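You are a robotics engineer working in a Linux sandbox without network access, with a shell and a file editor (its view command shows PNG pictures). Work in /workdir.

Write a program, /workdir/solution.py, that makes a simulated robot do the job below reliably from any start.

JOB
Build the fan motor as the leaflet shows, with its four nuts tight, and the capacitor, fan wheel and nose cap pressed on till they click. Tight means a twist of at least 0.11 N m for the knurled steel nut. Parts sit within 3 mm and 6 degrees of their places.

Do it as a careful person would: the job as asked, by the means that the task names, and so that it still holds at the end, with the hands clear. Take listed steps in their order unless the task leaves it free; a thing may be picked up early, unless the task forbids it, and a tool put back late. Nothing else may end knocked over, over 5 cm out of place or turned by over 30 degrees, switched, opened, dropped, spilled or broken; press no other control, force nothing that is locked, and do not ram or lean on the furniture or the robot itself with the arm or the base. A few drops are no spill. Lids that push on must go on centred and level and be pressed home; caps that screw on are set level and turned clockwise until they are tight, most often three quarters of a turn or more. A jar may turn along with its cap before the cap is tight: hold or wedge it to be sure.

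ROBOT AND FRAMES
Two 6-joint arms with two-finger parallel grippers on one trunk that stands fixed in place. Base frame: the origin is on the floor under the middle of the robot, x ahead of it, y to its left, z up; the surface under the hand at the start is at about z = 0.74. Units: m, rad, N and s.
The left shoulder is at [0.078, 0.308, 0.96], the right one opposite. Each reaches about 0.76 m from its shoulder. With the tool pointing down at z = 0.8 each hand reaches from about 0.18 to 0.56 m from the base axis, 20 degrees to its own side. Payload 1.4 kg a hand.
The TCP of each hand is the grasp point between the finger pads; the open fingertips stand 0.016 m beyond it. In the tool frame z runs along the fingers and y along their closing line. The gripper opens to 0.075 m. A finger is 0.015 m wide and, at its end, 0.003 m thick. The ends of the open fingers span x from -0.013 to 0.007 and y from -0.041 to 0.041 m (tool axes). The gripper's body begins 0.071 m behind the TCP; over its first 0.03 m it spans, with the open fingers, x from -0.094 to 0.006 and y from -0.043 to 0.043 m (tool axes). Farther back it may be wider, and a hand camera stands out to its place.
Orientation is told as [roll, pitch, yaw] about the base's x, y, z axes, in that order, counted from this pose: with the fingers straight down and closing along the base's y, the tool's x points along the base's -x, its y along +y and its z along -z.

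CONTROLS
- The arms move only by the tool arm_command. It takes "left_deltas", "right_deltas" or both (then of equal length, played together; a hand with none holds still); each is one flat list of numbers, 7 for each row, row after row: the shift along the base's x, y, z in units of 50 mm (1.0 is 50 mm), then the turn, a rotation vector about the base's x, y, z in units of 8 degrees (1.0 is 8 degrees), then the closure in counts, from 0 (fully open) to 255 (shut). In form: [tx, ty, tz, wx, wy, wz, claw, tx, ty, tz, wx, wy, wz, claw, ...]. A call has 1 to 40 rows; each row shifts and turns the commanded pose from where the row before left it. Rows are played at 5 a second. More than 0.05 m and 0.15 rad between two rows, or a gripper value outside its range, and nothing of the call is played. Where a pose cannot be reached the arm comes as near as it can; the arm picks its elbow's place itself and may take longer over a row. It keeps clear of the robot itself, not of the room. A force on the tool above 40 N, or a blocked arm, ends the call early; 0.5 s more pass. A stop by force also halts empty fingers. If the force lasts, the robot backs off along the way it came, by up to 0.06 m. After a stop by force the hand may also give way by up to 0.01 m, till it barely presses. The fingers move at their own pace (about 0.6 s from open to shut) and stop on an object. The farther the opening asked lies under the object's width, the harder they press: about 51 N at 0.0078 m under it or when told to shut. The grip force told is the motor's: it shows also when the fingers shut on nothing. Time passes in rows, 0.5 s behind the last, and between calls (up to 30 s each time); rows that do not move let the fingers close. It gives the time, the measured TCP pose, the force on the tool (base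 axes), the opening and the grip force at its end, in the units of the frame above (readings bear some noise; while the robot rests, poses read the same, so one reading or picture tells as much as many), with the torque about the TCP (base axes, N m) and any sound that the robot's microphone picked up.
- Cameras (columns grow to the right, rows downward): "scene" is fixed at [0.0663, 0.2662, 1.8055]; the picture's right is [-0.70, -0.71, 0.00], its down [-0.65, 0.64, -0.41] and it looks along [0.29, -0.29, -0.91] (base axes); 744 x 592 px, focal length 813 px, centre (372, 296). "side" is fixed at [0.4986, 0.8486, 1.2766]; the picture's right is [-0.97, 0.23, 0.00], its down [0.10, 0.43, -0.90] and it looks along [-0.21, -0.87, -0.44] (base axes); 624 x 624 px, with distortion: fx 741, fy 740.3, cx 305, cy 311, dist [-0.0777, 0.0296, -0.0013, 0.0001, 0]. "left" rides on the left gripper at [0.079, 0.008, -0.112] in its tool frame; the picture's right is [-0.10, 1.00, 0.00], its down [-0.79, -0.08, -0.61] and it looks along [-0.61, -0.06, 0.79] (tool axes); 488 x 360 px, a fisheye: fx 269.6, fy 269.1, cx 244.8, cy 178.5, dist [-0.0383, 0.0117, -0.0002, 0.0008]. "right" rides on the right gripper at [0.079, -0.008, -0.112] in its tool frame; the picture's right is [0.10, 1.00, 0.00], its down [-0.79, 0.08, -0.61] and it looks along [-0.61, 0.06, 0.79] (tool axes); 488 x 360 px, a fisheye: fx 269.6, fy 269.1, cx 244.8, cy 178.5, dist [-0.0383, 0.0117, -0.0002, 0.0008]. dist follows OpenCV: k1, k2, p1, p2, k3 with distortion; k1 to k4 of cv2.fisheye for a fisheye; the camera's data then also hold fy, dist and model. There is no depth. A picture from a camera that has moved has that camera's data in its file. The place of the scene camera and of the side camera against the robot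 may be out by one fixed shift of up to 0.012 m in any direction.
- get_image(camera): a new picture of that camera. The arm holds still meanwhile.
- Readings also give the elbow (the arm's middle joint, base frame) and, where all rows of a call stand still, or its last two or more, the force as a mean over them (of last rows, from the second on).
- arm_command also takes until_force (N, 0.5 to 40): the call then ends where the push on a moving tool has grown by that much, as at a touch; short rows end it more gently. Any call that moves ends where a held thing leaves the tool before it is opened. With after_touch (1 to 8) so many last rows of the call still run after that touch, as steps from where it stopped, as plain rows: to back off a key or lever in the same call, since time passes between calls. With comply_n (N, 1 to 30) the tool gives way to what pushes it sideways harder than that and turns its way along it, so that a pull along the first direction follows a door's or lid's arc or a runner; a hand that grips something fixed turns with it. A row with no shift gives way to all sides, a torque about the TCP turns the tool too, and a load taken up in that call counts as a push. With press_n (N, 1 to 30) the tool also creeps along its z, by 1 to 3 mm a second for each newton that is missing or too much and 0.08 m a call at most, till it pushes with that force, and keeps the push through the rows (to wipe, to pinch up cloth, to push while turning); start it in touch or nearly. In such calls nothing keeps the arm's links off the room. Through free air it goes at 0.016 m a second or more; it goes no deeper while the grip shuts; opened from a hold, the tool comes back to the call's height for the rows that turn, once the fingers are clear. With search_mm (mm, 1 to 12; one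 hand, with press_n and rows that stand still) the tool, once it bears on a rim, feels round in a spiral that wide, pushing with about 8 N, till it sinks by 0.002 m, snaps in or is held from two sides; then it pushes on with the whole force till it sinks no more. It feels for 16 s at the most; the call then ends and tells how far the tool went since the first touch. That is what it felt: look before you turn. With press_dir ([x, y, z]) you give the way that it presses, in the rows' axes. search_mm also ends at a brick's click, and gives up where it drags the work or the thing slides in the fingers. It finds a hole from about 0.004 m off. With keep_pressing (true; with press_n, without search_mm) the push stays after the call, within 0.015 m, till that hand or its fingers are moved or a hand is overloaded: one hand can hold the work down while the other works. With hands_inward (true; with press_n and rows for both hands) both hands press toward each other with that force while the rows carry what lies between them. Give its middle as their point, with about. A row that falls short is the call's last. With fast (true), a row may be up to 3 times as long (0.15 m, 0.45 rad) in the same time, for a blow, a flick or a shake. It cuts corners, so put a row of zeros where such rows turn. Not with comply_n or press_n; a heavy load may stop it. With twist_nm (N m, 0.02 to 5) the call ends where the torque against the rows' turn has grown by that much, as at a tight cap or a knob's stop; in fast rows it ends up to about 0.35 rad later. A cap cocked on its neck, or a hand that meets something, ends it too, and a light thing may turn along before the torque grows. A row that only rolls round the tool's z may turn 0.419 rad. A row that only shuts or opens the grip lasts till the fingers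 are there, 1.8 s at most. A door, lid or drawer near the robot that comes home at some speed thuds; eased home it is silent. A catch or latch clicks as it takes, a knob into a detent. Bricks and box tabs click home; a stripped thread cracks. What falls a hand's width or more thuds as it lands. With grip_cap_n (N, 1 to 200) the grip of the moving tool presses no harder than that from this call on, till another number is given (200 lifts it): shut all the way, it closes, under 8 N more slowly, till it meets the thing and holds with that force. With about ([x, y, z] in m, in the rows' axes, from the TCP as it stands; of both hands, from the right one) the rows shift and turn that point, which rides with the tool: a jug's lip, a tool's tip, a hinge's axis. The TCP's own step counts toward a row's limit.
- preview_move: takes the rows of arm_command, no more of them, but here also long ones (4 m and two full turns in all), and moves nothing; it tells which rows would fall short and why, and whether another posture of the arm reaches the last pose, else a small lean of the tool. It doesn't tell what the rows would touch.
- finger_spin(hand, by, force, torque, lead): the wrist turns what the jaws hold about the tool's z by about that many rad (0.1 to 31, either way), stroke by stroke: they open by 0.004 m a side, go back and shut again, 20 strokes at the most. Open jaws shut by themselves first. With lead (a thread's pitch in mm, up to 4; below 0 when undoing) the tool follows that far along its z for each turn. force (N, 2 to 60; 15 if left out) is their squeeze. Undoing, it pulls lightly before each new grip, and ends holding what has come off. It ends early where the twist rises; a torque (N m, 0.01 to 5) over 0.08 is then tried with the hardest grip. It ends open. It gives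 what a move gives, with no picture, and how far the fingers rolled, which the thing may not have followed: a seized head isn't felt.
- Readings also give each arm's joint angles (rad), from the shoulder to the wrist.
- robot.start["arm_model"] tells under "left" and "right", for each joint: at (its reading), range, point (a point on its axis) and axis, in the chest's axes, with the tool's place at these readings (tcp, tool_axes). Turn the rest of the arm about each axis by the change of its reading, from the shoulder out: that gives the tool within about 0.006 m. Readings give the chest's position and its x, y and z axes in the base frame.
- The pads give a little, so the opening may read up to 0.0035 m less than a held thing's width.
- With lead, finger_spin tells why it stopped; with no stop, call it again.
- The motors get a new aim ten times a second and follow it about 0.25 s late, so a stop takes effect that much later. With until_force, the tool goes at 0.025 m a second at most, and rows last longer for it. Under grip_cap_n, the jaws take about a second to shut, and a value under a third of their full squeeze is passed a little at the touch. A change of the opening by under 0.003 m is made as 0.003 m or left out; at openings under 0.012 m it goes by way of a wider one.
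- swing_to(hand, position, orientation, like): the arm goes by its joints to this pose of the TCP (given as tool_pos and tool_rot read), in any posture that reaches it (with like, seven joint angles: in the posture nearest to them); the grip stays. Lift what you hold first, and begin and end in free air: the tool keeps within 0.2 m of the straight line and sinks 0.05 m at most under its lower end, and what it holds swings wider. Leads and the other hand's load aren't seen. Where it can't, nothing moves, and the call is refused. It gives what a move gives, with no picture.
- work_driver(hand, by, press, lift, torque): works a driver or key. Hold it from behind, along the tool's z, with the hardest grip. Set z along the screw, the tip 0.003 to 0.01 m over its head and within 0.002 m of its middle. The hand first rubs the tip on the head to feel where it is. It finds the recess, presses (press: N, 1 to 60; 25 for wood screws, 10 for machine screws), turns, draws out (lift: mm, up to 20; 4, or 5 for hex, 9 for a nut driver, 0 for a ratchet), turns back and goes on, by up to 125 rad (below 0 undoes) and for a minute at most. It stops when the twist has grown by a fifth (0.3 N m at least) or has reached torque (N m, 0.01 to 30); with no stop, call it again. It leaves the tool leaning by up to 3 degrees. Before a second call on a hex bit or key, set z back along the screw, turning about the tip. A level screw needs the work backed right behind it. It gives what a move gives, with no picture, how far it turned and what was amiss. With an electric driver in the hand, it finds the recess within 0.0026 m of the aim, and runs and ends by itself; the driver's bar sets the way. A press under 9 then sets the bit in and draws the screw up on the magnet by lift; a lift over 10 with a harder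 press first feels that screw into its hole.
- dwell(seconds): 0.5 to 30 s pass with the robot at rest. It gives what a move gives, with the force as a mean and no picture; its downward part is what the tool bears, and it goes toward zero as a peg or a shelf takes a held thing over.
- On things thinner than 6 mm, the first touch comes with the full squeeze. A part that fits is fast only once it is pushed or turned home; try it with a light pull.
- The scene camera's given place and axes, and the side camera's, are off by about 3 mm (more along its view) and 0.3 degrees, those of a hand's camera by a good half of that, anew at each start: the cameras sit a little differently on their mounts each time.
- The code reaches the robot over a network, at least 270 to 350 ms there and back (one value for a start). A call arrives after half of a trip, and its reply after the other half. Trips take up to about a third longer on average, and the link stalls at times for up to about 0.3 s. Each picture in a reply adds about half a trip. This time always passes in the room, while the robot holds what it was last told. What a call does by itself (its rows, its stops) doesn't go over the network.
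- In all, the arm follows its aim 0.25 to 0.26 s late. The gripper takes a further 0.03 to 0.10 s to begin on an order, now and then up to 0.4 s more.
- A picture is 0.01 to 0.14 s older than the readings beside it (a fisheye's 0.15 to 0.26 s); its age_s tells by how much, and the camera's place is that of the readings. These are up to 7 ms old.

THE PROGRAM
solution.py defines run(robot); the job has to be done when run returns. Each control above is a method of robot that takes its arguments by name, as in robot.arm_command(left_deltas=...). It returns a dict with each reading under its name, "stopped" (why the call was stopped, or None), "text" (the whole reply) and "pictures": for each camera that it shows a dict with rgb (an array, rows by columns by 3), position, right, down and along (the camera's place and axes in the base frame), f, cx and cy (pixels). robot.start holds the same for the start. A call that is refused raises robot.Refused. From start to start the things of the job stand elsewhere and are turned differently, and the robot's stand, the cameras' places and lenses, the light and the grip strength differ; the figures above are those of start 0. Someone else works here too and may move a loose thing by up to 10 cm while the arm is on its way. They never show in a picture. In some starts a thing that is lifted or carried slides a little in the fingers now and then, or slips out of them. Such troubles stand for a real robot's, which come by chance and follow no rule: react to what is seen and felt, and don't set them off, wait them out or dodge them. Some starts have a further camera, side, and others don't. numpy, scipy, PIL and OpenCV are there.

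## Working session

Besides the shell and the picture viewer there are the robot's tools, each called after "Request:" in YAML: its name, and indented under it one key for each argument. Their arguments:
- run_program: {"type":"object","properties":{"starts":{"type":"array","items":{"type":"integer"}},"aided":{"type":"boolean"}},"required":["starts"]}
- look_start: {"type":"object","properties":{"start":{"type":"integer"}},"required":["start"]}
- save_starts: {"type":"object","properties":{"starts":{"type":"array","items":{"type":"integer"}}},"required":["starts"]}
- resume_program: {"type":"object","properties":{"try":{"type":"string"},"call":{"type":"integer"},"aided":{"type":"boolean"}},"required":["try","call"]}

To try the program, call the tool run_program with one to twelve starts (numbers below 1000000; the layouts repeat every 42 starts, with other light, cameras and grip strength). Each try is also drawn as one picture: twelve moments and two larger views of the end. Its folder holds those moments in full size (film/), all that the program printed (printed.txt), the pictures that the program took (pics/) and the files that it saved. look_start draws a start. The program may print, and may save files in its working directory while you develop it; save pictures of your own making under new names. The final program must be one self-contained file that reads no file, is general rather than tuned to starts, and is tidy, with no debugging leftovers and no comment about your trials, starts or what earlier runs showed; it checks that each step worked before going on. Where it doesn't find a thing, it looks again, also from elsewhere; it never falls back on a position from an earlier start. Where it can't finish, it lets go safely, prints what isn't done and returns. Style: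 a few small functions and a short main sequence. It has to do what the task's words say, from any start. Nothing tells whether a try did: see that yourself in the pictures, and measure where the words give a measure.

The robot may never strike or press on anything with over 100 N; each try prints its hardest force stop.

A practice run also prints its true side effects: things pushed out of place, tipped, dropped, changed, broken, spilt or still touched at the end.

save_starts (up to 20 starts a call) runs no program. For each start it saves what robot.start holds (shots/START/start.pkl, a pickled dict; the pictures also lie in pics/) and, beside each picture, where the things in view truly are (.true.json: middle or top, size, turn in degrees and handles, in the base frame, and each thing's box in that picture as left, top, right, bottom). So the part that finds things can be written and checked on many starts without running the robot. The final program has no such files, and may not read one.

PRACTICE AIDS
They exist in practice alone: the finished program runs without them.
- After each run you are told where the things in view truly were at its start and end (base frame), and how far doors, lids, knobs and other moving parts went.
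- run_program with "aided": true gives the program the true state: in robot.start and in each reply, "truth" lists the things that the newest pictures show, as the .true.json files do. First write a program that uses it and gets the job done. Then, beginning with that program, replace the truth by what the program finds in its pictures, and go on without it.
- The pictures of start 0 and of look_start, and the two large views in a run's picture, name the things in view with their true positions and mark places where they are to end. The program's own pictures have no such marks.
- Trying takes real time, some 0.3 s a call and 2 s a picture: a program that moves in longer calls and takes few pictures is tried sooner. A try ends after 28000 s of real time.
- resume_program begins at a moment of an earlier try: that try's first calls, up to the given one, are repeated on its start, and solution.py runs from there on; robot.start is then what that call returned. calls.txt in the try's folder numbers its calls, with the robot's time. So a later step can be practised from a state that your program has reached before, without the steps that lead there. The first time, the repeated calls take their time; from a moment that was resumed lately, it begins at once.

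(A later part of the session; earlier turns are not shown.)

```bash
cd /workdir && cat src/e_chain.py src/e_find.py src/f_arm.py
```

```text
# ---------------------------------------------------------------- an arm's joints

LINKS = [frame(shift) for shift in ((0, 0, 0), (0.02, 0, 0), (0, 0, 0.264), (0.245, 0, 0.06), (0.074, 0, 0), (0, 0, 0))]
AXES = np.array([Z, Y, Y, Y, Z, X])
FLANGE = frame((0.1663, 0, -0.044), Y * np.pi / 2)
LIMITS = np.array([(-2.0, 2.0), (-1.5, 2.0), (-1.15, 1.46), (-1.52, 1.52), (-1.5, 1.5), (-2.04, 2.04)])
FULL_REACH, EASY_REACH = 0.512, 0.503  # from the shoulder to the wrist
GAINS = np.array([300, 300, 300, 15, 10, 10])  # how stiff the joints are, N m per rad
MASSES = np.array([0, 0, 1.2, 0.75, 0.55, 0.35, 0.6])  # lumped at the joints and in the hand, kg


def chain(angles):
    """The poses of the six joints and of the tool, seen from the shoulder."""
    poses = [np.eye(4)]
    for link, axis, angle in zip(LINKS, AXES, angles):
        poses.append(poses[-1] @ link @ frame(turn=axis * angle))
    return np.array(poses[1:] + [poses[-1] @ FLANGE])


def angles_for(tools, reach=1.0):
    """The joint angles that give these tool poses; where the arm would stretch past a reach, drawn in level."""
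    wrists = tools @ inv(FLANGE)
    yaw = np.arctan2(wrists[..., 1, 3], wrists[..., 0, 3])
    cos, sin = np.cos(yaw)[..., None], np.sin(yaw)[..., None]
    x, y, z = cos * wrists[..., 0, :] + sin * wrists[..., 1, :], cos * wrists[..., 1, :] - sin * wrists[..., 0, :], wrists[..., 2, :]
    pitch, swing = np.arctan2(-z[..., 0], x[..., 0]), np.arcsin(np.clip(y[..., 0], -1, 1))
    out, up = x[..., 3] - 0.02 - 0.074 * np.cos(pitch), z[..., 3] + 0.074 * np.sin(pitch)
    out = np.minimum(out, np.sqrt(np.maximum(reach ** 2 - up ** 2, 0)))
    upper, lower = size(LINKS[2][:3, 3]), size(LINKS[3][:3, 3])
    bend = np.arccos(np.clip((out ** 2 + up ** 2 - upper ** 2 - lower ** 2) / (2 * upper * lower), -1, 1))
    shoulder = np.arctan2(out, up) - np.arctan2(lower * np.sin(bend), upper + lower * np.cos(bend))
    elbow = bend - np.arctan2(0.245, 0.06)
    return np.stack([yaw, shoulder, elbow, pitch - shoulder - elbow, swing, np.arctan2(-y[..., 2], y[..., 1])], -1)


def leeway(angles):
    """How far the joints stay from their limits."""
    return np.minimum(angles - LIMITS[:, 0], LIMITS[:, 1] - angles).min(-1)


def push_torques(angles, force):
    """The torques at the joints with which the tool exerts a force."""
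    poses = chain(angles)
    return np.array([np.cross(poses[6, :3, 3] - pose[:3, 3], force) @ pose[:3, :3] @ axis for pose, axis in zip(poses, AXES)])


def weight_torques(angles):
    poses = chain(angles)
    places = np.vstack([poses[:6, :3, 3], carry(poses[6], (-0.04, 0, -0.09))])
    return np.array([np.cross(MASSES[k:] @ (places[k:] - places[k]), -9.81 * Z) @ poses[k, :3, :3] @ AXES[k]
                     for k in range(6)])


# ---------------------------------------------------------------- finding parts

GRID = np.moveaxis(np.mgrid[-0.24:0.13:0.002, -0.52:0.42:0.002, 0:1][..., 0], 0, -1)
SURE, LIKELY = 0.52, 0.38  # the qualities of a fit from which a part counts as found, and as worth a closer look
TWO_ENDED = CAPACITOR, NUT  # parts whose ends look much alike
STANDS = {FELT: frame((-0.01, 0.14, 0.008)), PLATE: frame((0.06, -0.17, 0.01)), CAPACITOR: frame((-0.04, -0.155, 0.002))}


def floor_at(points):
    """The height of the mat, or of the table beside it."""
    low, high = np.array(MAT).T * MM
    return np.where(((points[..., :2] > low) & (points[..., :2] < high)).all(-1), 0, TABLE)


def likeness(colours, tint):
    """How close colours are to a tint; without one, their brightness."""
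    ratio = np.log((colours + 15) / (np.array(tint or (150, 150, 150), np.float32) + 15))
    light = ratio.mean(-1)
    return np.exp(-(light / 0.5) ** 2 - ((ratio - light[..., None]) ** 2).sum(-1) / 0.25 ** 2) if tint else light


def bare(view, known):
    """The pixels of a view that show the mat or the table and none of the known bodies."""
    height, width = view.rgb.shape[:2]
    rays = view.rays(np.moveaxis(np.mgrid[1.5:height:4, 1.5:width:4][::-1], 0, -1))
    ends, below = (view.eye + rays * (view.eye[2] - z) / np.maximum(-rays[..., 2:], 0.1) for z in (0, TABLE))
    free = ((below > GRID[0, 0]) & (below < GRID[-1, -1]))[..., :2].all(-1) & (rays[..., 2] < -0.1)
    free[free] = ~hidden(view.hand + known, view.eye, ends[free])
    return cv2.erode(cv2.resize(free.astype(np.float32), (width, height)), np.ones((5, 5)))


def standing_out(values, seen, width, tinted):
    """Where a map has a patch of this width: one of a tint, else one with edges all round."""
    def mean(of, scale=1):
        return cv2.GaussianBlur(seen * of, (0, 0), scale * width) / (cv2.GaussianBlur(seen, (0, 0), scale * width) + 0.05)

    if tinted:
        return mean(values) - 0.7 * mean(values, 2.5)
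    dx, dy = np.gradient(values)
    xx, yy, xy = mean(dx * dx), mean(dy * dy), mean(dx * dy)
    return np.sqrt(np.abs(xx + yy - np.hypot(xx - yy, 2 * xy)))


def spots(views, kind, tilt, known):
    """The places where a patch of this kind's size and colour stands out, best first."""
    points = GRID + Z * (floor_at(GRID)[..., None] + carry(resting(kind, 0 * Z, tilt, 0), kind.middle))
    width, maps = 0.6 * kind.radius / 0.002, []
    for view in views:
        pixels = view.project(points).astype(np.float32)
        seen = cv2.erode(view.shows(points) * np.floor(cv2.remap(bare(view, known), pixels, None, cv2.INTER_NEAREST)), None)
        weight = cv2.GaussianBlur(seen, (0, 0), width) ** 2 / np.linalg.norm(points - view.eye, axis=-1) ** 4
        maps.append((weight * standing_out(likeness(view.colours(pixels), kind.tint), seen, width, kind.tint), weight))
    total, weight = np.sum(maps, axis=0)
    score = total / (weight + 10)
    peaks = (score == cv2.dilate(score, np.ones((2 * round(width) + 1,) * 2))) & (score > 0)
    return points[peaks][np.argsort(-score[peaks])]


def resting(kind, spot, tilt, yaw):
    """The pose of a part that touches the floor at a spot, tilted and turned by so many degrees."""
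    pose = frame(turn=Z * yaw * DEG) @ frame(turn=X * tilt * DEG) @ frame(-kind.middle)
    return frame(spot - Z * carry(pose, kind.corners)[:, 2].min()) @ pose


def tipped(kind, pose, angle):
    """The pose of a lying part that has tipped by an angle over the mat's edge."""
    middle, points = carry(pose, kind.middle), np.vstack([solid.edges[:, 0] for solid in kind.solids])
    outward = unit(np.sign(floor_at(middle - 0.02 * np.eye(3)) - floor_at(middle + 0.02 * np.eye(3))))
    pose = twist(np.r_[0, 0, 0, angle * np.cross(Z, outward)], middle) @ pose
    return raised(pose, (floor_at(carry(pose, points)) - carry(pose, points)[:, 2]).max())


def rests(kind, spot, lying):
    """The poses in which a part may stand or lie at a spot, each with its doubt."""
    long = lying and kind is ROTOR
    reach = 8 if long else 2.5 + 0.1 * kind.radius / MM
    floors = set(floor_at(spot + 0.5 * kind.radius * COMPASS))
    turns, step = (1, 15 if long else 45) if lying else (kind.turns, 30)
    spin = min(step / 1.5, 20) if turns < ROUND else 0.1
    for tilt, floor in itertools.product(kind.tilts, floors):
        for yaw in np.arange(0, 359 / turns, step) if lying == bool(tilt % 180) else []:
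            pose = resting(kind, np.array([*spot[:2], floor]), tilt, yaw)
            if kind is CAPACITOR and floor < 0:
                yield tipped(kind, pose, 0.48), spread(reach, 3, 7, spin)
            elif kind in (FELT, PLATE, FAN, CORE):  # these may lie half on something
                yield from ((pose, spread(reach, 4, lean, spin)) for lean in (3, 12))
            else:
                yield pose, spread(reach, 0.5, 12 if tilt % 90 else 0.5, spin)


def facing(views, point):
    """The nearest views that show a point."""
    near = [view for view in views if view.shows(point) and not hidden(view.hand, view.eye, point[None])[0]]
    return sorted(near, key=lambda view: size(view.eye - point))[:4]


def match(views, kind, guesses, known):
    """A part of this kind in the pose that fits best, from these guesses."""
    best = Part(kind, None)
    for pose, doubt in guesses:
        middle = carry(pose, kind.middle)
        fit = Fit(facing(views, middle), [(kind.solids, pose)], doubt, middle, known, 100)
        best = max(best, Part(kind, fit.motion @ pose, fit), key=lambda part: part.quality)
    return best


def belief(views, part, known):
    """The quality of a part's fit; less where it lacks its tint or, if it has none, edges on one side."""
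    kind, solid = part.kind, part.kind.solids[0]
    if not part.quality:
        return 0
    if not kind.tint:
        return min(part.quality, 1.65 * part.fit.weakest)
    points, tints = carry(part.pose, solid.centre + 0.85 * (solid.points - solid.centre)), [0]
    for view in facing(views, part.middle):
        seen = view.shows(points) & ~hidden(known + view.hand, view.eye, points)
        tints += list(likeness(view.colours(view.project(points)), kind.tint)[seen])
    return part.quality * min(np.percentile(tints, 75) / 0.4, 1)


def turn_round(views, part, doubt, known, margin):
    """Takes a part to lie end for end, if that fits better by a margin; tells whether it does."""
    kind = part.kind
    twin = part.pose @ twist(np.r_[0, 0, 0, np.pi, 0, 0], kind.middle)
    twin = raised(twin, carry(part.pose, kind.corners)[:, 2].min() - carry(twin, kind.corners)[:, 2].min())
    own, other = (match(views, kind, [(pose, doubt)], known) for pose in (part.pose, twin))
    if kind is NUT:
        margin -= 0.05 * part.pose[2, 2]  # an upturned nut fits the upright outline nearly as well as its own
    log('  ends',kind.name,*['%.2f %.1f |'%(p.quality,p.fit.evidence) for p in (own,other) if p.fit])
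    if turned := other.quality > max(own.quality + margin, LIKELY) and (not own.fit or other.fit.evidence > own.fit.evidence):
        part.pose = other.pose
    return turned


def identify(views, kind, spot, known):
    """The part of this kind that fits best at a spot."""
    found = [match(views, kind, rests(kind, spot, False), known)]
    if found[0].quality < SURE + 0.05:
        found.append(match(views, kind, rests(kind, spot, True), known))
    best = max(found, key=lambda part: part.quality)
    if 0.25 < best.quality < SURE + 0.05 and size((best.middle - spot)[:2]) > 2 * MM:
        found += [match(views, kind, rests(kind, best.middle, lying), known) for lying in (False, True)]
    best = max(found, key=lambda part: part.quality)
    best.quality = belief(views, best, known)
    return best


def seek(views, kind, count, known, hard, duds, near):
    """Up to so many parts of a kind that the views show beside the known bodies, anywhere or near a point.
    With hard, faint ones count too, except at duds."""
    found, places = [], list(spots(views, kind, kind.tilts[hard % len(kind.tilts)], known))
    if near is not None:
        places = [near] + [spot for spot in places if size(spot - near) < 0.14]
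    places = places[:count + (7 if hard else 3)]
    if kind in STANDS:
        part = match(views, kind, [(STANDS[kind], spread(2, 1, 2, 5))], known)
        if part.quality > (LIKELY if hard else 0.45) and size((part.pose - STANDS[kind])[:2, 3]) < 3 * MM:
            return [part]
        places.append(STANDS[kind][:3, 3])
    for spot in places:
        if sum(p.quality > SURE for p in found) < count and all(size((spot - p.middle)[:2]) > 2 * kind.radius for p in found):
            part = identify(views, kind, spot, known)
            faint = hard and part.quality > LIKELY and all(size(part.middle - dud) > 1.5 * kind.radius for dud in duds)
            if (part.quality > SURE or faint) and Obstacles(known + [p.body for p in found]).clear_of(part.middle):
                found.append(part)
                if kind in TWO_ENDED:
                    turn_round(views, part, spread(1, 0.3, 1, 1), known, 0)
    return sorted(found, key=lambda part: -part.quality)[:count]


def seek_all(views, wanted, known, duds, near=None):
    """The parts of the wanted kinds: first those that are plain to see, then the rest."""
    found = []
    for hard, kind in itertools.product((False, True), (PLATE, FELT, FAN, CORE, BUSH, COLLAR, CAPACITOR, SLEEVE, NUT, ROTOR, NOSE)):
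        if count := wanted.count(kind) - sum(part.kind is kind for part in found):
            found += seek(views, kind, count, known + [part.body for part in found], hard, duds, near)
    return found


# ---------------------------------------------------------------- an arm that learns its own errors

DOWN = np.diag([-1.0, 1.0, -1.0, 1.0])
WIDEST = 0.0752
AT_EASE = angles_for(frame(0.24 * X) @ DOWN)
ERRORS = np.array([
    (0.025, 0.025, 0.006, 0.015, 0.015, 0.02),  # the robot's stand against the bench
    (0.015, 0.015, 0.02, 0.045, 0.045, 0.035),  # the joints' zeros
    (1e-5, 0.001, 0.001, 0.008, 0.02, 1e-5),  # their give under the arm's weight, per N m
    (0.001, 0.001, 0.001, 0.003, 0.003, 0.003),  # the hand against the last joint
    (0.0025, 0.001, 0.0012, 0.002, 0.002, 0.002),  # play, which changes as the joints move
]).ravel()
PLAY = np.array([0.006, 0.05, 0.05, 0.08, 0.08, 0.08])  # the travel over which it changes


class Arm:
    """One arm. Readings and aims are in the robot's frame, tool poses in the bench frame."""

    def __init__(self, robot, side):
        self.robot, self.side, self.mount = robot, side, MOUNTS[side]
        self.shoulder = frame((0.06, 0.3 if side == "left" else -0.3, 0.96))
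        self.stand, self.base, self.errors, self.doubt = np.eye(4), np.eye(4), np.zeros(30), np.diag(ERRORS ** 2)
        self.claw, self.part, self.hold, self.angles, self.clicked = 0, None, None, None, False
        self.read(robot.start)
        self.aim, self.lead = self.reading, np.zeros(6)
        fingers = Fit([View(robot.start["pictures"][side], self.mount, [])], hand(self.opening), spread(1.5, 1.5, 0.2, 0.2),
                      self.mount[:3, 3])
        self.mount = inv(fingers.motion) @ self.mount

    def read(self, reply):
        self.reading = frame(reply[self.side + "_tool_pos"])
        self.reading[:3, :3] = Rotation.from_euler("xyz", reply[self.side + "_tool_rot"]).as_matrix() @ DOWN[:3, :3]
        self.opening, self.reply = reply[self.side + "_finger_gap"], reply
        self.listen(reply)
        angles = angles_for(inv(self.shoulder) @ self.reading)
        if self.angles is not None:
            self.forget(np.maximum(np.abs(angles - self.angles) - 0.001, 0) / PLAY)
        self.angles = angles

    def listen(self, reply):
        self.clicked |= any(sound in str(reply.get("heard")) for sound in ("snap", "click"))

    def forget(self, share):
        """Makes the play in the joints uncertain again."""
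        keep = np.r_[np.ones(24), np.exp(-share * np.ones(6))]
        self.errors = self.errors * keep
        self.doubt = self.doubt * np.outer(keep, keep) + np.diag((1 - keep ** 2) * ERRORS ** 2)

    def tool_at(self, angles, errors=None):
        """Where the tool truly is at these readings of the joints."""
        stand, zero, give, flange, play = (self.errors if errors is None else errors).reshape(5, 6)
        bent = chain(angles + zero + play + give * weight_torques(angles))[6]
        return frame(stand[:3], stand[3:]) @ self.stand @ self.shoulder @ bent @ frame(flange[:3], flange[3:])

    def angles_to(self, tools, near=None, reach=1.0):
        """The readings of the joints at which the tool truly has these poses."""
        stand, zero, give, flange, play = self.errors.reshape(5, 6)
        bent = angles_for(inv(self.footing @ self.shoulder) @ tools @ inv(frame(flange[:3], flange[3:])), reach)
        return bent - zero - play - give * weight_torques(bent - zero if near is None else near)

    @property
    def footing(self):
        return frame(self.errors[:3], self.errors[3:6]) @ self.stand

    def adopt(self, errors, doubt):
        """Takes on new errors. The robot's frame follows, by way of the posture in which the readings are true."""
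        self.errors, self.doubt = errors, doubt
        self.base = frame((self.tool_at(AT_EASE) - self.shoulder @ chain(AT_EASE)[6])[:3, 3])

    @property
    def tool(self):
        return self.tool_at(self.angles)

    def riders(self):
        """The bodies that move with the tool, in its frame."""
        return hand(self.opening) + [(CAMERA, np.eye(4))] + self.load()

    def load(self):
        return [(self.part.kind.solids, self.hold)] if self.part else []

    def view(self, reply=None):
        reply = reply or self.robot.get_image(camera=self.side)
        self.listen(reply)
        pose = self.tool @ self.mount
        return View(reply["pictures"][self.side], pose, moved(inv(pose), moved(self.tool, hand(self.opening)) + [(TRUNK, self.base)]))

    def locate(self, view, bodies, others=(), extra=0.5):
        """Fits known bodies to the view, with some mm of extra doubt; gives the fit and the arm's errors that follow."""
        tool = self.tool
        slopes = np.array([gap_between(self.tool_at(self.angles, self.errors + 1e-5 * e), tool)
                           for e in np.eye(30)]).T * 1e5
        doubt = slopes @ self.doubt @ slopes.T
        wide = 2 * doubt + spread(extra, extra, 0.1 + 0.1 * extra, 0.1 + 0.1 * extra)
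        fit = Fit([view], bodies, wide, tool[:3, 3], others, round(300 + 200 * extra))
        gain = self.doubt @ slopes.T @ inv(np.eye(6) + fit.info @ (doubt + spread(0.1, 0.1, 0.05, 0.05)))
        pull = (fit.info + inv(wide)) @ gap_between(inv(fit.motion) @ tool, tool)
        return fit, (self.errors + gain @ pull, self.doubt - gain @ fit.info @ slopes @ self.doubt)

    def play(self, aims, behind=0.04):
        """Plays rows through these aims. The tool may end so far behind the last."""
        rows = []
        for aim in aims:
            step = gap_between(aim, self.aim)
            count = int(max(size(step[:3]) / 0.049, size(step[3:]) / 0.149)) + 1
            rows += [[*step[:3] / 0.05 / count, *step[3:] / (8 * DEG) / count, self.claw]] * count
            self.aim = aim
        for first in range(0, len(rows), 40):
            deltas = [float(value) for row in rows[first:first + 40] for value in row]
            self.read(self.robot.arm_command(**{self.side + "_deltas": deltas}))
            if self.reply["stopped"]:
                break
        if stop := self.reply["stopped"] or size((self.aim - self.reading)[:3, 3]) > behind and "fell short":
            self.aim = self.reading
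            self.rest()
            raise Trouble("the %s arm %s" % (self.side, stop))

    def rest(self):
        """Sets the aim where the tool is, so that the arm no longer pushes."""
        aim, self.lead = self.reading, np.zeros(6)
        turn = Rotation.from_matrix(aim[:3, :3] @ DOWN[:3, :3]).as_euler("xyz")
        with suppress(self.robot.Refused):
            self.read(self.robot.swing_to(hand=self.side, position=aim[:3, 3].tolist(), orientation=turn.tolist(),
                                          like=list(self.reply[self.side + "_joint angles"])))
            self.aim = aim

    def aim_for(self, angles):
        return self.shoulder @ chain(angles + self.lead)[6]

    def aims_through(self, stops, speed):
        """Aims along a path through these joint angles."""
        aims, last = [], angles_for(inv(self.shoulder) @ self.aim) - self.lead
        for stop in np.clip(np.reshape(stops, (-1, 6)), LIMITS[:, 0] + 0.01, LIMITS[:, 1] - 0.01):
            fine = [self.aim_for(last + (stop - last) * k / 8) for k in range(9)]
            steps = np.array([gap_between(b, a) for a, b in zip(fine, fine[1:])]).reshape(8, 2, 3)
            count = int(max(8 * (np.linalg.norm(steps, axis=2) / (speed / 5, 0.145)).max(), abs(stop - last)[2] / 0.09)) + 1
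            aims += [self.aim_for(last + (stop - last) * (k + 1) / count) for k in range(count)]
            last = stop
        return aims

    def go(self, *goals, speed=0.07, opening=None):
        """Moves the tool along straight lines through some poses; with an opening, sets the fingers to it first."""
        stops, last = [], self.tool
        if opening is not None:
            self.claw = round(255 * float(np.clip(1 - opening / WIDEST, 0, 1)))
        for goal in goals:
            step = gap_between(goal, last)
            count = int(size(step[:3]) / 0.025 + size(step[3:]) / 0.29) + 1
            stops += [self.angles_to(twist(step * (k + 1) / count, last[:3, 3]) @ last, reach=FULL_REACH) for k in range(count)]
            last = goal
        self.play([self.aim] * (opening is not None) + self.aims_through(stops, speed))

    def push(self, pose, force):
        """Aims so far beyond a pose that the tool, stopped there, pushes straight down with a force."""
        angles = self.angles_to(pose)
        self.play(self.aims_through(angles + push_torques(angles, -force * Z) / GAINS, 0.07), np.inf)

    def above(self, pose, height):
        """A tool pose so much higher; beside the robot's trunk also farther out."""
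        return frame((0.6 * height * (pose[0, 3] < self.base[0, 3] + 0.185), 0, height)) @ pose

    def learn(self, goal, share):
        """Makes the aim lead the tool by a share of what it lacks to a pose."""
        self.lead = np.clip(self.lead + share * (self.angles_to(goal) - self.angles), -2.5 * DEG, 2.5 * DEG)

    def settle(self, goal, within, tries=3):
        """Comes down on a pose in free air, from above since the joints stick where they reverse. Tells whether it is near."""
        for _ in range(tries):
            self.go(raised(goal, 0.008), raised(goal, 0.008), goal, speed=0.025)
            miss = gap_between(goal, self.tool)
            self.learn(goal, 0.9 if size(miss[:3]) > 2 * MM else 0.5)
            if size(miss[:2]) < within and abs(miss[2]) < 1.5 * MM:
                break
        log('   settle',six(miss)[:3],'lead',(self.lead/DEG).round(1))
        return size(miss[:3]) < 4 * MM

    def feel(self, name):
        return np.array(self.reply[self.side + "_" + name])
```

```bash
cd /workdir && cat src/g_cell.py src/h_plan.py
```

```text
# ---------------------------------------------------------------- the work place

EXTREMES = np.array([(0.102, y, -0.105, 1) for y in (-0.024, 0.024)] + [(-0.094, 0, -0.051, 1)])


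def hand_poses(point, headings, leans):
    """Tool poses at a point, for all these headings and forward leans of the fingers."""
    return np.array([frame(point, Z * heading) @ frame(turn=-Y * lean) @ DOWN for heading in headings for lean in leans])


def steps_to(length, longest):
    """Equal steps from above zero to a length."""
    return np.linspace(0, length, 2 + int(length / longest))[1:] if length > MM else []


def strain(arm, tools, lean=20 * DEG):
    """How awkward these tool poses are for the arm, given the best lean or None; infinite where it cannot take them."""
    angles = arm.angles_to(tools, near=arm.angles)
    room, tilt = leeway(angles), np.arccos(np.clip(-tools[..., 2, 2], -1, 1))
    cost = (np.maximum(0.3 - room, 0) / 0.15) ** 2 + angles ** 2 @ (0.3, 0, 0, 0, 0.5, 0.2)
    cost += 0 if lean is None else ((tilt - lean) / (20 * DEG)) ** 2
    extremes = np.swapaxes(tools @ EXTREMES.T, -1, -2)
    return np.where((room > 0.04) & (extremes[..., 2] > floor_at(extremes)).all(-1), cost, np.inf)


class Cell:
    """The robot at its bench, with all that is known about the parts."""

    def __init__(self, robot):
        self.robot, self.arms = robot, [Arm(robot, side) for side in MOUNTS]
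        self.parts, self.motor, self.turns = [], np.eye(4), itertools.cycle((0, 0.9, -0.9))
        self.duds = [np.array([x, y, 0]) * MM * 0.98 for x in MAT[0] for y in MAT[1]]  # where faint finds are no parts
        self.failed = []  # the arms and tool poses that did not work for the present part

    def built(self, but=None):
        seated = [p for p in self.parts if p.seat is not None and p is not but]
        return [(BASE, self.motor)] + [(p.kind.solids, self.motor @ p.seat) for p in seated]

    def loose(self):
        return [p for p in self.parts if p.seat is None and all(p is not arm.part for arm in self.arms)]

    def in_the_way(self):
        """The parts that may hide the bench or the motor."""
        return [p.body for p in self.loose()] + [body for arm in self.arms for body in moved(arm.tool, arm.load())]

    def bodies(self, but=None):
        return [(BENCH, np.eye(4))] + self.built(but) + [p.body for p in self.loose() if p is not but]

    def room(self, arm, but=None):
        """All that stands still."""
        return self.bodies(but) + [(TRUNK, arm.base)]

    def other(self, arm):
        return self.arms[arm is self.arms[0]]

    def find_bench(self):
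        """Finds the bench in front of the robot, in the first pictures."""
        for arm in self.arms:
            found = []
            for x, y in itertools.product(np.arange(0.30, 0.65, 0.08), np.arange(-0.25, 0.1, 0.08)):
                arm.stand = frame((-x, -y, -0.74 + TABLE))
                fit, state = arm.locate(arm.view(self.robot.start), self.bodies())
                found.append((fit.quality * min(fit.count, 300), arm.stand, state))
            _, arm.stand, state = max(found, key=lambda f: f[0])
            arm.adopt(*state)
            arm.rest()

    def look(self, arm):
        """Takes a picture and learns from it where the hand is."""
        other = self.other(arm)
        for _ in range(2):
            view = arm.view()
            if other.part:
                view.riders += moved(inv(view.pose) @ other.tool, hand(other.opening) + [(CAMERA, np.eye(4))])
            known = [(BENCH, np.eye(4))] + self.built(), self.in_the_way()
            fit, state = arm.locate(view, *known)
            if fit.quality < 0.4:
                arm.forget(1)
                wide, other_state = arm.locate(view, *known, 4)
                if wide.quality > 1.2 * fit.quality:
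                    fit, state = wide, other_state
            if fit.quality > 0.27:
                arm.adopt(*state)
                view.pose = arm.tool @ arm.mount
                break
        return view

    def find_motor(self, view):
        """Follows the motor within the play of its jig; where it does not fit there, looks farther."""
        centre, others = carry(self.motor, 0.05 * Z), self.in_the_way()
        fit = Fit([view], self.built(), spread(0.5, 0.01, 0.01, 0.3), centre, others, 30)
        log('   motor q %.2f n %d'%(fit.quality,fit.count),six(fit.step),six(gap_between(self.motor,np.eye(4))))
        motion = np.eye(4)
        for doubt in (7, 4, 2) if fit.quality < 0.4 else ():
            far = Fit([view], moved(motion, self.built()), spread(doubt, doubt, doubt / 2, doubt), centre, others, 1200)
            motion = far.motion @ motion
            log('   motor far q %.2f'%far.quality,six(gap_between(motion@self.motor,np.eye(4))))
            if doubt == 2 and far.quality > max(0.45, 1.3 * fit.quality):
                self.motor = motion @ self.motor
                if not self.motor_in_jig():
                    raise Trouble("the motor has left its jig")
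                self.motor = frame(self.motor[:3, 3] * (1, 1, 0), rotvec(self.motor) * Z)
                return
        if fit.quality > 0.23:
            self.motor = fit.motion @ self.motor

    def motor_in_jig(self):
        corners = BASE[0].corners
        return np.abs(carry(self.motor, corners) - corners).max() < 5 * MM

    def travel(self, arm, goal):
        """Takes the hand to a pose, over all that is in the way."""
        if not self.other(arm).part:
            with suppress(Trouble):
                self.park(self.other(arm))
        self.cross(arm, goal)

    def around(self, arm):
        """All that a hand may run into."""
        other = self.other(arm)
        return Obstacles(self.room(arm) + moved(other.tool, other.riders()))

    def cross(self, arm, goal):
        start, world, riders = arm.tool, self.around(arm), Obstacles(arm.riders())
        ends = np.array([start, goal])
        end_gaps = np.array([world.gaps_to(riders, pose).min() for pose in ends])
        level = max(start[2, 3], goal[2, 3])
        if size(goal[:2, 3] - start[:2, 3]) > 0.06:
            tallest = max([0.04] + [carry(p.pose, p.kind.corners)[:, 2].max() for p in self.loose()])
            level = max(level, tallest + 0.025 + start[2, 3] - carry(start, riders.points)[:, 2].min())
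        ways = []
        for top in *(level + np.arange(0, 0.2, 0.03)), -1:
            up, down = ([arm.angles_to(arm.above(pose, h), reach=EASY_REACH) for h in steps_to(top - pose[2, 3], 0.04)] for pose in ends)
            stops = np.clip([*up, *down[::-1], arm.angles_to(goal, reach=FULL_REACH)], LIMITS[:, 0] + 0.02, LIMITS[:, 1] - 0.02)
            tools = np.array([arm.tool_at(q) for a, b in zip([arm.angles, *stops], stops)
                              for q in np.linspace(a, b, 2 + int(size(b - a) / 0.06))[1:]])
            gaps = np.array([world.gaps_to(riders, tool).min() for tool in tools])
            needs = np.minimum(0.018, (end_gaps - 2 * MM + 0.4 * cdist(tools[:, :2, 3], ends[:, :2, 3])).min(1))
            ways.append((gaps.min() > min(0, end_gaps[0] - MM), (gaps - needs).min(), stops))
            if ways[-1][0] and ways[-1][1] > 0:
                break
        free, margin, stops = max(ways, key=lambda way: way[:2])
        log('   cross ends',np.round(end_gaps*1000,1),'margin %.1f top %.3f'%(margin*1000,top))
        if not free or end_gaps[1] < -MM:
            raise Trouble("there is no free way")
        aims = arm.aims_through(stops, 0.14 if margin > 0 else 0.07)
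        arm.play(aims + aims[-1:])
        arm.lead += 0.8 * (stops[-1] - arm.angles)

    def open_clear(self, arm, opening):
        """Opens the fingers, after lifting them to where they have room."""
        if opening > arm.opening:
            world, fingers = self.around(arm), swept_hand(arm.opening, opening)
            height = next((h for h in np.arange(0, 0.15, 0.01) if world.gaps_to(fingers, arm.above(arm.tool, h)).min() > 0.006), 0)
            if height:
                arm.go(arm.above(arm.tool, height))
        arm.go(opening=opening)

    def park(self, arm):
        side = np.sign(arm.shoulder[1, 3])
        goal = arm.base @ hand_poses((0.27, side * 0.44, 1.0), [side * 0.5], [0.15])[0]
        if size(goal[:3, 3] - arm.tool[:3, 3]) > 0.03:
            self.cross(arm, goal)

    def look_at(self, point, turn):
        """A view down on a point from a safe height; with turn, from one side."""
        tools = hand_poses(point, np.arange(-12, 12) * 15 * DEG, np.arange(-25, 45, 5) * DEG)
        sight = tools[:, :3, :3] @ (-0.31, 0, 0.95)
        eye = tools[:, :3, :3] @ (0.079, 0, -0.112)
        tools[:, :3, 3] += sight * (np.maximum(0.18 + eye[:, 2:], 0.1) - point[2]) / sight[:, 2:] - eye
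        best = (np.inf, None, None)
        for arm in self.arms:
            world, riders = Obstacles(self.room(arm)), Obstacles(arm.riders())
            cost = strain(arm, tools, 0) + (arm.angles_to(tools, arm.angles)[:, 5] - turn) ** 2
            for k in np.argsort(cost):
                if cost[k] >= best[0]:
                    break
                screened = hidden([(TRUNK, arm.base)], (tools[k] @ arm.mount)[:3, 3], point[None] - 0.02 * X)[0]
                if not screened and world.gaps_to(riders, tools[k]).min() > 0.019:
                    best = (cost[k], arm, tools[k])
        if best[1] is None:
            raise Trouble("no hand can look there")
        self.travel(*best[1:])
        return self.look(best[1])

    def survey(self):
        """Looks over the whole bench, each time from another side, for all parts that are not in the motor."""
        rows = zip((0.32, 0.17, 0.02, -0.13, -0.28, -0.43), itertools.cycle([(-0.21, 0.01), (0.01, -0.21)]))
        turn = next(self.turns)
        views = [self.look_at(np.array([x, y, 0]), turn) for y, xs in rows for x in xs]
        self.parts = [p for p in self.parts if p.seat is not None]
        wanted = [kind for kind in STEPS for _ in kind.seats[sum(p.kind is kind for p in self.parts):]]
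        self.parts += seek_all(views, wanted, self.room(self.arms[0]), self.duds)
        log_survey(self,views)

    def find_again(self, part):
        """Looks for a part round the place where it was last seen."""
        views = [self.look_at(part.middle * (1, 1, 0), turn) for turn in (-0.6, 0.6)]
        self.parts.remove(part)
        self.parts = seek_all(views, [part.kind], self.room(self.arms[0]), self.duds, part.middle) + self.parts
        log_found(self,views,part)

    def find(self, kind):
        """The plainest loose part of this kind; one that a hand has been at is looked for anew."""
        for part in self.loose():
            if part.home is not None:
                self.find_again(part)
        for surveys in range(4):
            if parts := [part for part in self.loose() if part.kind is kind]:
                return max(parts, key=lambda part: part.quality)
            if surveys > 1:
                self.duds = []
            self.survey()
        raise Trouble("no %s is to be seen" % kind.name)


# ---------------------------------------------------------------- choosing a grasp and a way

LEANS = np.array([frame(turn=-Y * lean * DEG) for lean in range(-35, 56, 5)])
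TIPS = np.array([(0.007, 0, 0.016), (-0.0055, 0, 0.016)])
PINCH = np.array([-0.001, 0, 0.009])
TO_TAKE, TO_FREE = 0.012, 0.006  # how much wider than a part the fingers open
MEETING = [(0.37, 0, 0.92), (0.31, 0, 0.92)]  # where the hands meet, in the robot's frame
BACK_OFF = frame(-0.07 * Z)  # how a hand draws back from the other
Move = namedtuple("Move", "cost arm width hold goal way", defaults=(np.inf, None, None, None, None, None))


def cheapest(moves):
    return min(moves, key=lambda move: move.cost, default=Move())


def spun(pose, turns):
    """The poses that look like this one."""
    return np.array([pose @ frame(turn=Z * k * 2 * np.pi / turns) for k in range(turns)])


def grasps(kind, pose):
    """The tool poses that grip a part, and the widths between the fingers."""
    tools, widths = [], []
    for width, height, axis in kind.grips:
        if axis is None and abs(pose[2, 2]) > 0.8:
            axes = spun(pose, ROUND)[:, :3, 1]
        else:
            axes = np.outer((1, -1), unit(np.cross(pose[:3, 2], Z)) if axis is None else pose[:3, :3] @ axis)
        place = carry(pose, Z * height)
        floor = floor_at(place)
        sunk = min(0.0055, place[2] - floor - MM)
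        for across in axes[np.abs(axes[:, 2]) < 0.3]:
            upright, back = np.eye(4), unit(np.cross(Z, across))
            upright[:3, :3] = np.c_[back, across, np.cross(back, across)]
            leaning = upright @ LEANS
            rise = (leaning[:, 2, :3] @ (PINCH - TIPS).T).max(1, keepdims=True) - sunk
            step = (floor_at(place - 0.016 * back) - floor_at(place + 0.016 * back)) * (floor < 0)  # keeps off the mat's edge
            leaning[:, :3, 3] = place - leaning[:, :3, :3] @ PINCH + Z * (rise + 0.18 * abs(step)) + 0.27 * step * back
            tools, widths = tools + list(leaning), widths + [width] * len(LEANS)
    return np.array(tools).reshape(-1, 4, 4), widths


def crowding(world, bodies, poses):
    """A cost that grows as the bodies, on a way through some poses, come near to things; infinite where they collide."""
    cost = 0
    for pose in poses:
        gaps = world.gaps_to(bodies, pose)
        if gaps.min() < -1.5 * MM:
            return np.inf
        cost = max(cost, 3 * np.exp(-gaps / (1.5 * MM)).sum() + np.exp(-gaps.min() / (5 * MM)) + 30 * (gaps.min() < 0.3 * MM))
        if gaps.min() > 0.012:
            break
    return cost


class Planner:
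    """Weighs the ways to get one part to its seat."""

    def __init__(self, cell, part, seat):
        self.cell, self.part, self.kind, self.memory = cell, part, part.kind, {}
        self.seats = raised(cell.motor @ spun(seat, self.kind.turns), self.kind.drop)
        self.room = cell.room(cell.arms[0], but=part)
        self.world, self.trunk = Obstacles(self.room), Obstacles(self.room[-1:])

    def crowded(self, tool, width, spare):
        key = (width, spare, (tool * 1e4 + 0.37).round().astype(int).tobytes())
        if key not in self.memory:
            way = (self.cell.arms[0].above(tool, height) for height in (0, 0.012, 0.025, 0.04, 0.06))
            fingers = swept_hand(width - MM, width + spare)
            self.memory[key] = crowding(self.world, fingers, way)
            if tool[0, 3] < self.room[-1][1][0, 3] + 0.35:  # the robot shies away from its own trunk
                self.memory[key] += 600 * (0.02 - self.trunk.gaps_to(fingers, tool).min())
        return self.memory[key]

    def taking(self, arm, tool, width, pose, itself):
        """The cost of a grasp: for what is near the hand, and for the share of the part that its camera cannot see."""
        eye = (arm.above(tool, 0.02) @ arm.mount)[:3, 3]
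        return (crowding(itself, swept_hand(width + TO_TAKE, width + TO_TAKE), [tool, raised(tool, 0.015)])
                + self.crowded(tool, width, TO_TAKE) + 6 * hidden(self.room, eye, carry(pose, self.kind.solids[0].points)).mean())

    def shunned(self, arm, tools):
        """A cost for tool poses like those in which the arm has failed."""
        return sum(3 * np.exp(-(((tools - tool) * (1.6, 1.6, 1.6, 30)) ** 2).sum((-1, -2)))
                   for other, tool in self.cell.failed if other is arm)

    def best(self, pose, goals, extras, way, arms=None, beside=()):
        """The best move from a pose to one of some goals, which have extra costs. The bodies beside go with the part."""
        best, kind = Move(), self.kind
        itself = Obstacles(moved(pose, [(kind.solids, np.eye(4)), *beside]))
        picks, widths = grasps(kind, pose)
        turns = (0, -0.4, -0.8) if kind is NUT and way == "seat" else (0,)
        grips = inv(pose) @ picks
        if way == "mat" and kind.turns == ROUND:  # any of its diameters may be the one that it is tilted about
            grips = np.array([frame(turn=-Z * np.arctan2(grip[1, 1], grip[0, 1])) @ grip for grip in grips])
        places = np.array([goals[:, None] @ frame(turn=Z * turn) @ grips for turn in turns])
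        lean = None if way == "hand" else 20 * DEG
        after = places[0] @ BACK_OFF if way == "hand" else raised(places[0], 0.03 if way == "mat" else kind.depth + 0.02)
        for arm in arms or self.cell.arms:
            costs = strain(arm, picks) + strain(arm, raised(picks, 0.03)) + extras[:, None]
            costs += self.shunned(arm, picks) + self.shunned(arm, places[0])
            if way == "hand":
                costs[places[0, ..., 1, 2] * np.sign(arm.shoulder[1, 3]) > -0.5] = np.inf  # the wrist keeps to its own side
            if way == "seat":
                costs += 8 * (places[0, ..., 2, 2] > -0.73)  # the wrist yields where the fingers lean far
            if len(turns) > 1:
                costs[:, picks[:, 2, 0] > -0.1] = np.inf  # only a view from the side shows which way up a nut is
            able = np.isfinite(costs)
            costs[able] += strain(arm, places[:, able], lean).mean(0) + strain(arm, after[able], lean)
            taking = {}
            for g, k in zip(*np.unravel_index(np.argsort(costs, axis=None), costs.shape)):
                cost, width = costs[g, k], widths[k]
                if cost >= best.cost:
                    break
                if way != "seat" and k not in taking:
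                    taking[k] = self.taking(arm, picks[k], width, pose, itself)
                for place in places[:, g, k]:
                    if cost + taking.get(k, 0) < best.cost:
                        cost += self.crowded(place, width, TO_FREE) / len(turns)
                if cost < best.cost and k not in taking:
                    taking[k] = self.taking(arm, picks[k], width, pose, itself)
                if cost + taking.get(k, 0) < best.cost:
                    hold = inv(picks[k]) @ pose
                    best = Move(cost + taking[k], arm, width, hold, places[0, g, k] @ hold, way)
        return best

    def to_seat(self, pose, **limits):
        """The best move of an upright part to its seat."""
        return self.best(pose, self.seats, np.zeros(len(self.seats)), "seat", **limits) if pose[2, 2] > 0.8 else Move()

    def meetings(self):
        """For each giving arm: the poses in which the other hand can take the part, their costs, and that hand."""
        found = []
        for giver, taker in itertools.permutations(self.cell.arms):
            last = self.to_seat(self.seats[0], arms=[taker])
            tools = np.vstack([hand_poses(carry(taker.base, point), np.arange(-12, 12) * 15 * DEG, [0, 0.2, 0.4])
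                               for point in MEETING])
            for hold in spun(last.hold, min(self.kind.turns, 12)) if last.arm else []:
                waiting = moved(inv(hold), hand(last.width + TO_TAKE) + [(CAMERA, np.eye(4))])
                costs = 2 * strain(taker, tools) + last.cost
                found.append((giver, (tools @ hold)[costs < last.cost + 6], costs[costs < last.cost + 6], waiting))
        return found

    def to_hand(self, pose):
        """The best move of a part that lies on the mat to where the other hand can take it upright."""
        if floor_at(carry(pose, self.kind.middle)) < 0:
            return Move()
        return cheapest(self.best(pose, goals, costs, "hand", [giver], waiting) for giver, goals, costs, waiting in self.meetings)

    def free_spots(self):
        """A few places on the mat, far apart, with room to set the part down."""
        spots = np.mgrid[-0.15:0.08:0.02, -0.3:0.3:0.02, 0:1].reshape(3, -1).T
        points = self.world.points[(self.world.points[:, 2] > 0) & (self.world.points[:, 2] < 0.15)]
        room = cdist(spots[:, :2], points[:, :2]).min(1) - self.kind.radius
        chosen = []
        while room.max() > 0.015 and len(chosen) < 7:
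            chosen.append(spots[np.argmax(np.minimum(room, 0.05) - 0.05 * np.abs(spots[:, 1]) - (room <= 0.015))])
            room[np.linalg.norm(spots - chosen[-1], axis=1) < 0.075] = 0
        return chosen

    def stages(self, tilt, ways):
        """Poses in which to let go of the part so that it comes to rest with a tilt; with the costs from there on."""
        kind, goals, extras = self.kind, [], []
        slips = [0, 20, -20][:3 if kind.lying else 1] + [40, -40] * (kind is NOSE)
        for spot in self.free_spots():
            cost = None
            for yaw in range(0, 360, 45 if tilt else 15):
                if cost is None or tilt or kind.turns < ROUND:
                    cost = cheapest(way(resting(kind, spot, tilt, yaw)) for way in ways).cost + 5
                for slip in slips:
                    alike = spun(resting(kind, spot, tilt + slip, yaw), 2 if tilt % 180 else 1)
                    goals, extras = goals + list(alike), extras + [cost + 0.15 * abs(slip)] * len(alike)
        return np.array(goals).reshape(-1, 4, 4), np.array(extras)

    def next_move(self):
        """The move to the seat; or, where that is awkward, to a place from which it is easier."""
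        kind, pose = self.kind, self.part.pose
        ways = [lambda start: self.to_seat(start) if kind.stands or start[2, 2] > 0.8 else self.to_hand(start)]
        move = ways[0](pose)
        for tilt in [0] * kind.stands + kind.lying + [180] * int(pose[2, 2] < -0.8):
            if move.cost < 5 + 10 * len(ways):
                break
            goals, extras = self.stages(tilt, ways)
            ways.append(functools.partial(self.best, goals=goals, extras=extras, way="mat"))
            move = cheapest([move, ways[-1](pose)])
        return move


def widest_arc(cell, nut):
    """The arm and its tool poses, in clockwise order, for the widest stroke round a nut at its seat."""
    width = NUT.grips[0][0]
    tools = grasps(NUT, cell.motor @ nut.seat)[0].reshape(ROUND, -1, 4, 4)[::-1, 7:]
    world, shaft = Obstacles(cell.room(cell.arms[0], but=nut)), Obstacles([(ROTOR.solids, cell.motor @ ROTOR.seats[0])])
    fingers = swept_hand(width - MM, width + TO_FREE + MM)
    stretches = [np.maximum(-0.6 - arm.angles_to(tools, arm.angles)[..., 2], 0) for arm in cell.arms]
    strains = np.array([strain(arm, tools) + (stretch / 0.15) ** 2 for arm, stretch in zip(cell.arms, stretches)])
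    for k in np.argwhere(np.isfinite(strains).any(0)):
        gap, beside = (bodies.gaps_to(fingers, tools[tuple(k)]).min() / MM for bodies in (world, shaft))
        strains[(..., *k)] += np.inf if gap < 1.5 else 4 * np.exp(-gap / 2) + 50 * np.exp(-beside / 1.45)
    arcs = [(strains[a, steps % ROUND, lean].max() + 40 / count, a, lean, steps % ROUND)
            for a, first, lean in np.argwhere(np.isfinite(strains)) for count in range(2, 11)
            for steps in [np.arange(first, first + count + 1)]]
    cost, a, lean, steps = min(arcs, key=lambda arc: arc[0], default=(np.inf,) * 4)
    if cost == np.inf:
        raise Trouble("no hand has room to turn a nut")
    return cell.arms[a], tools[steps, lean]
```

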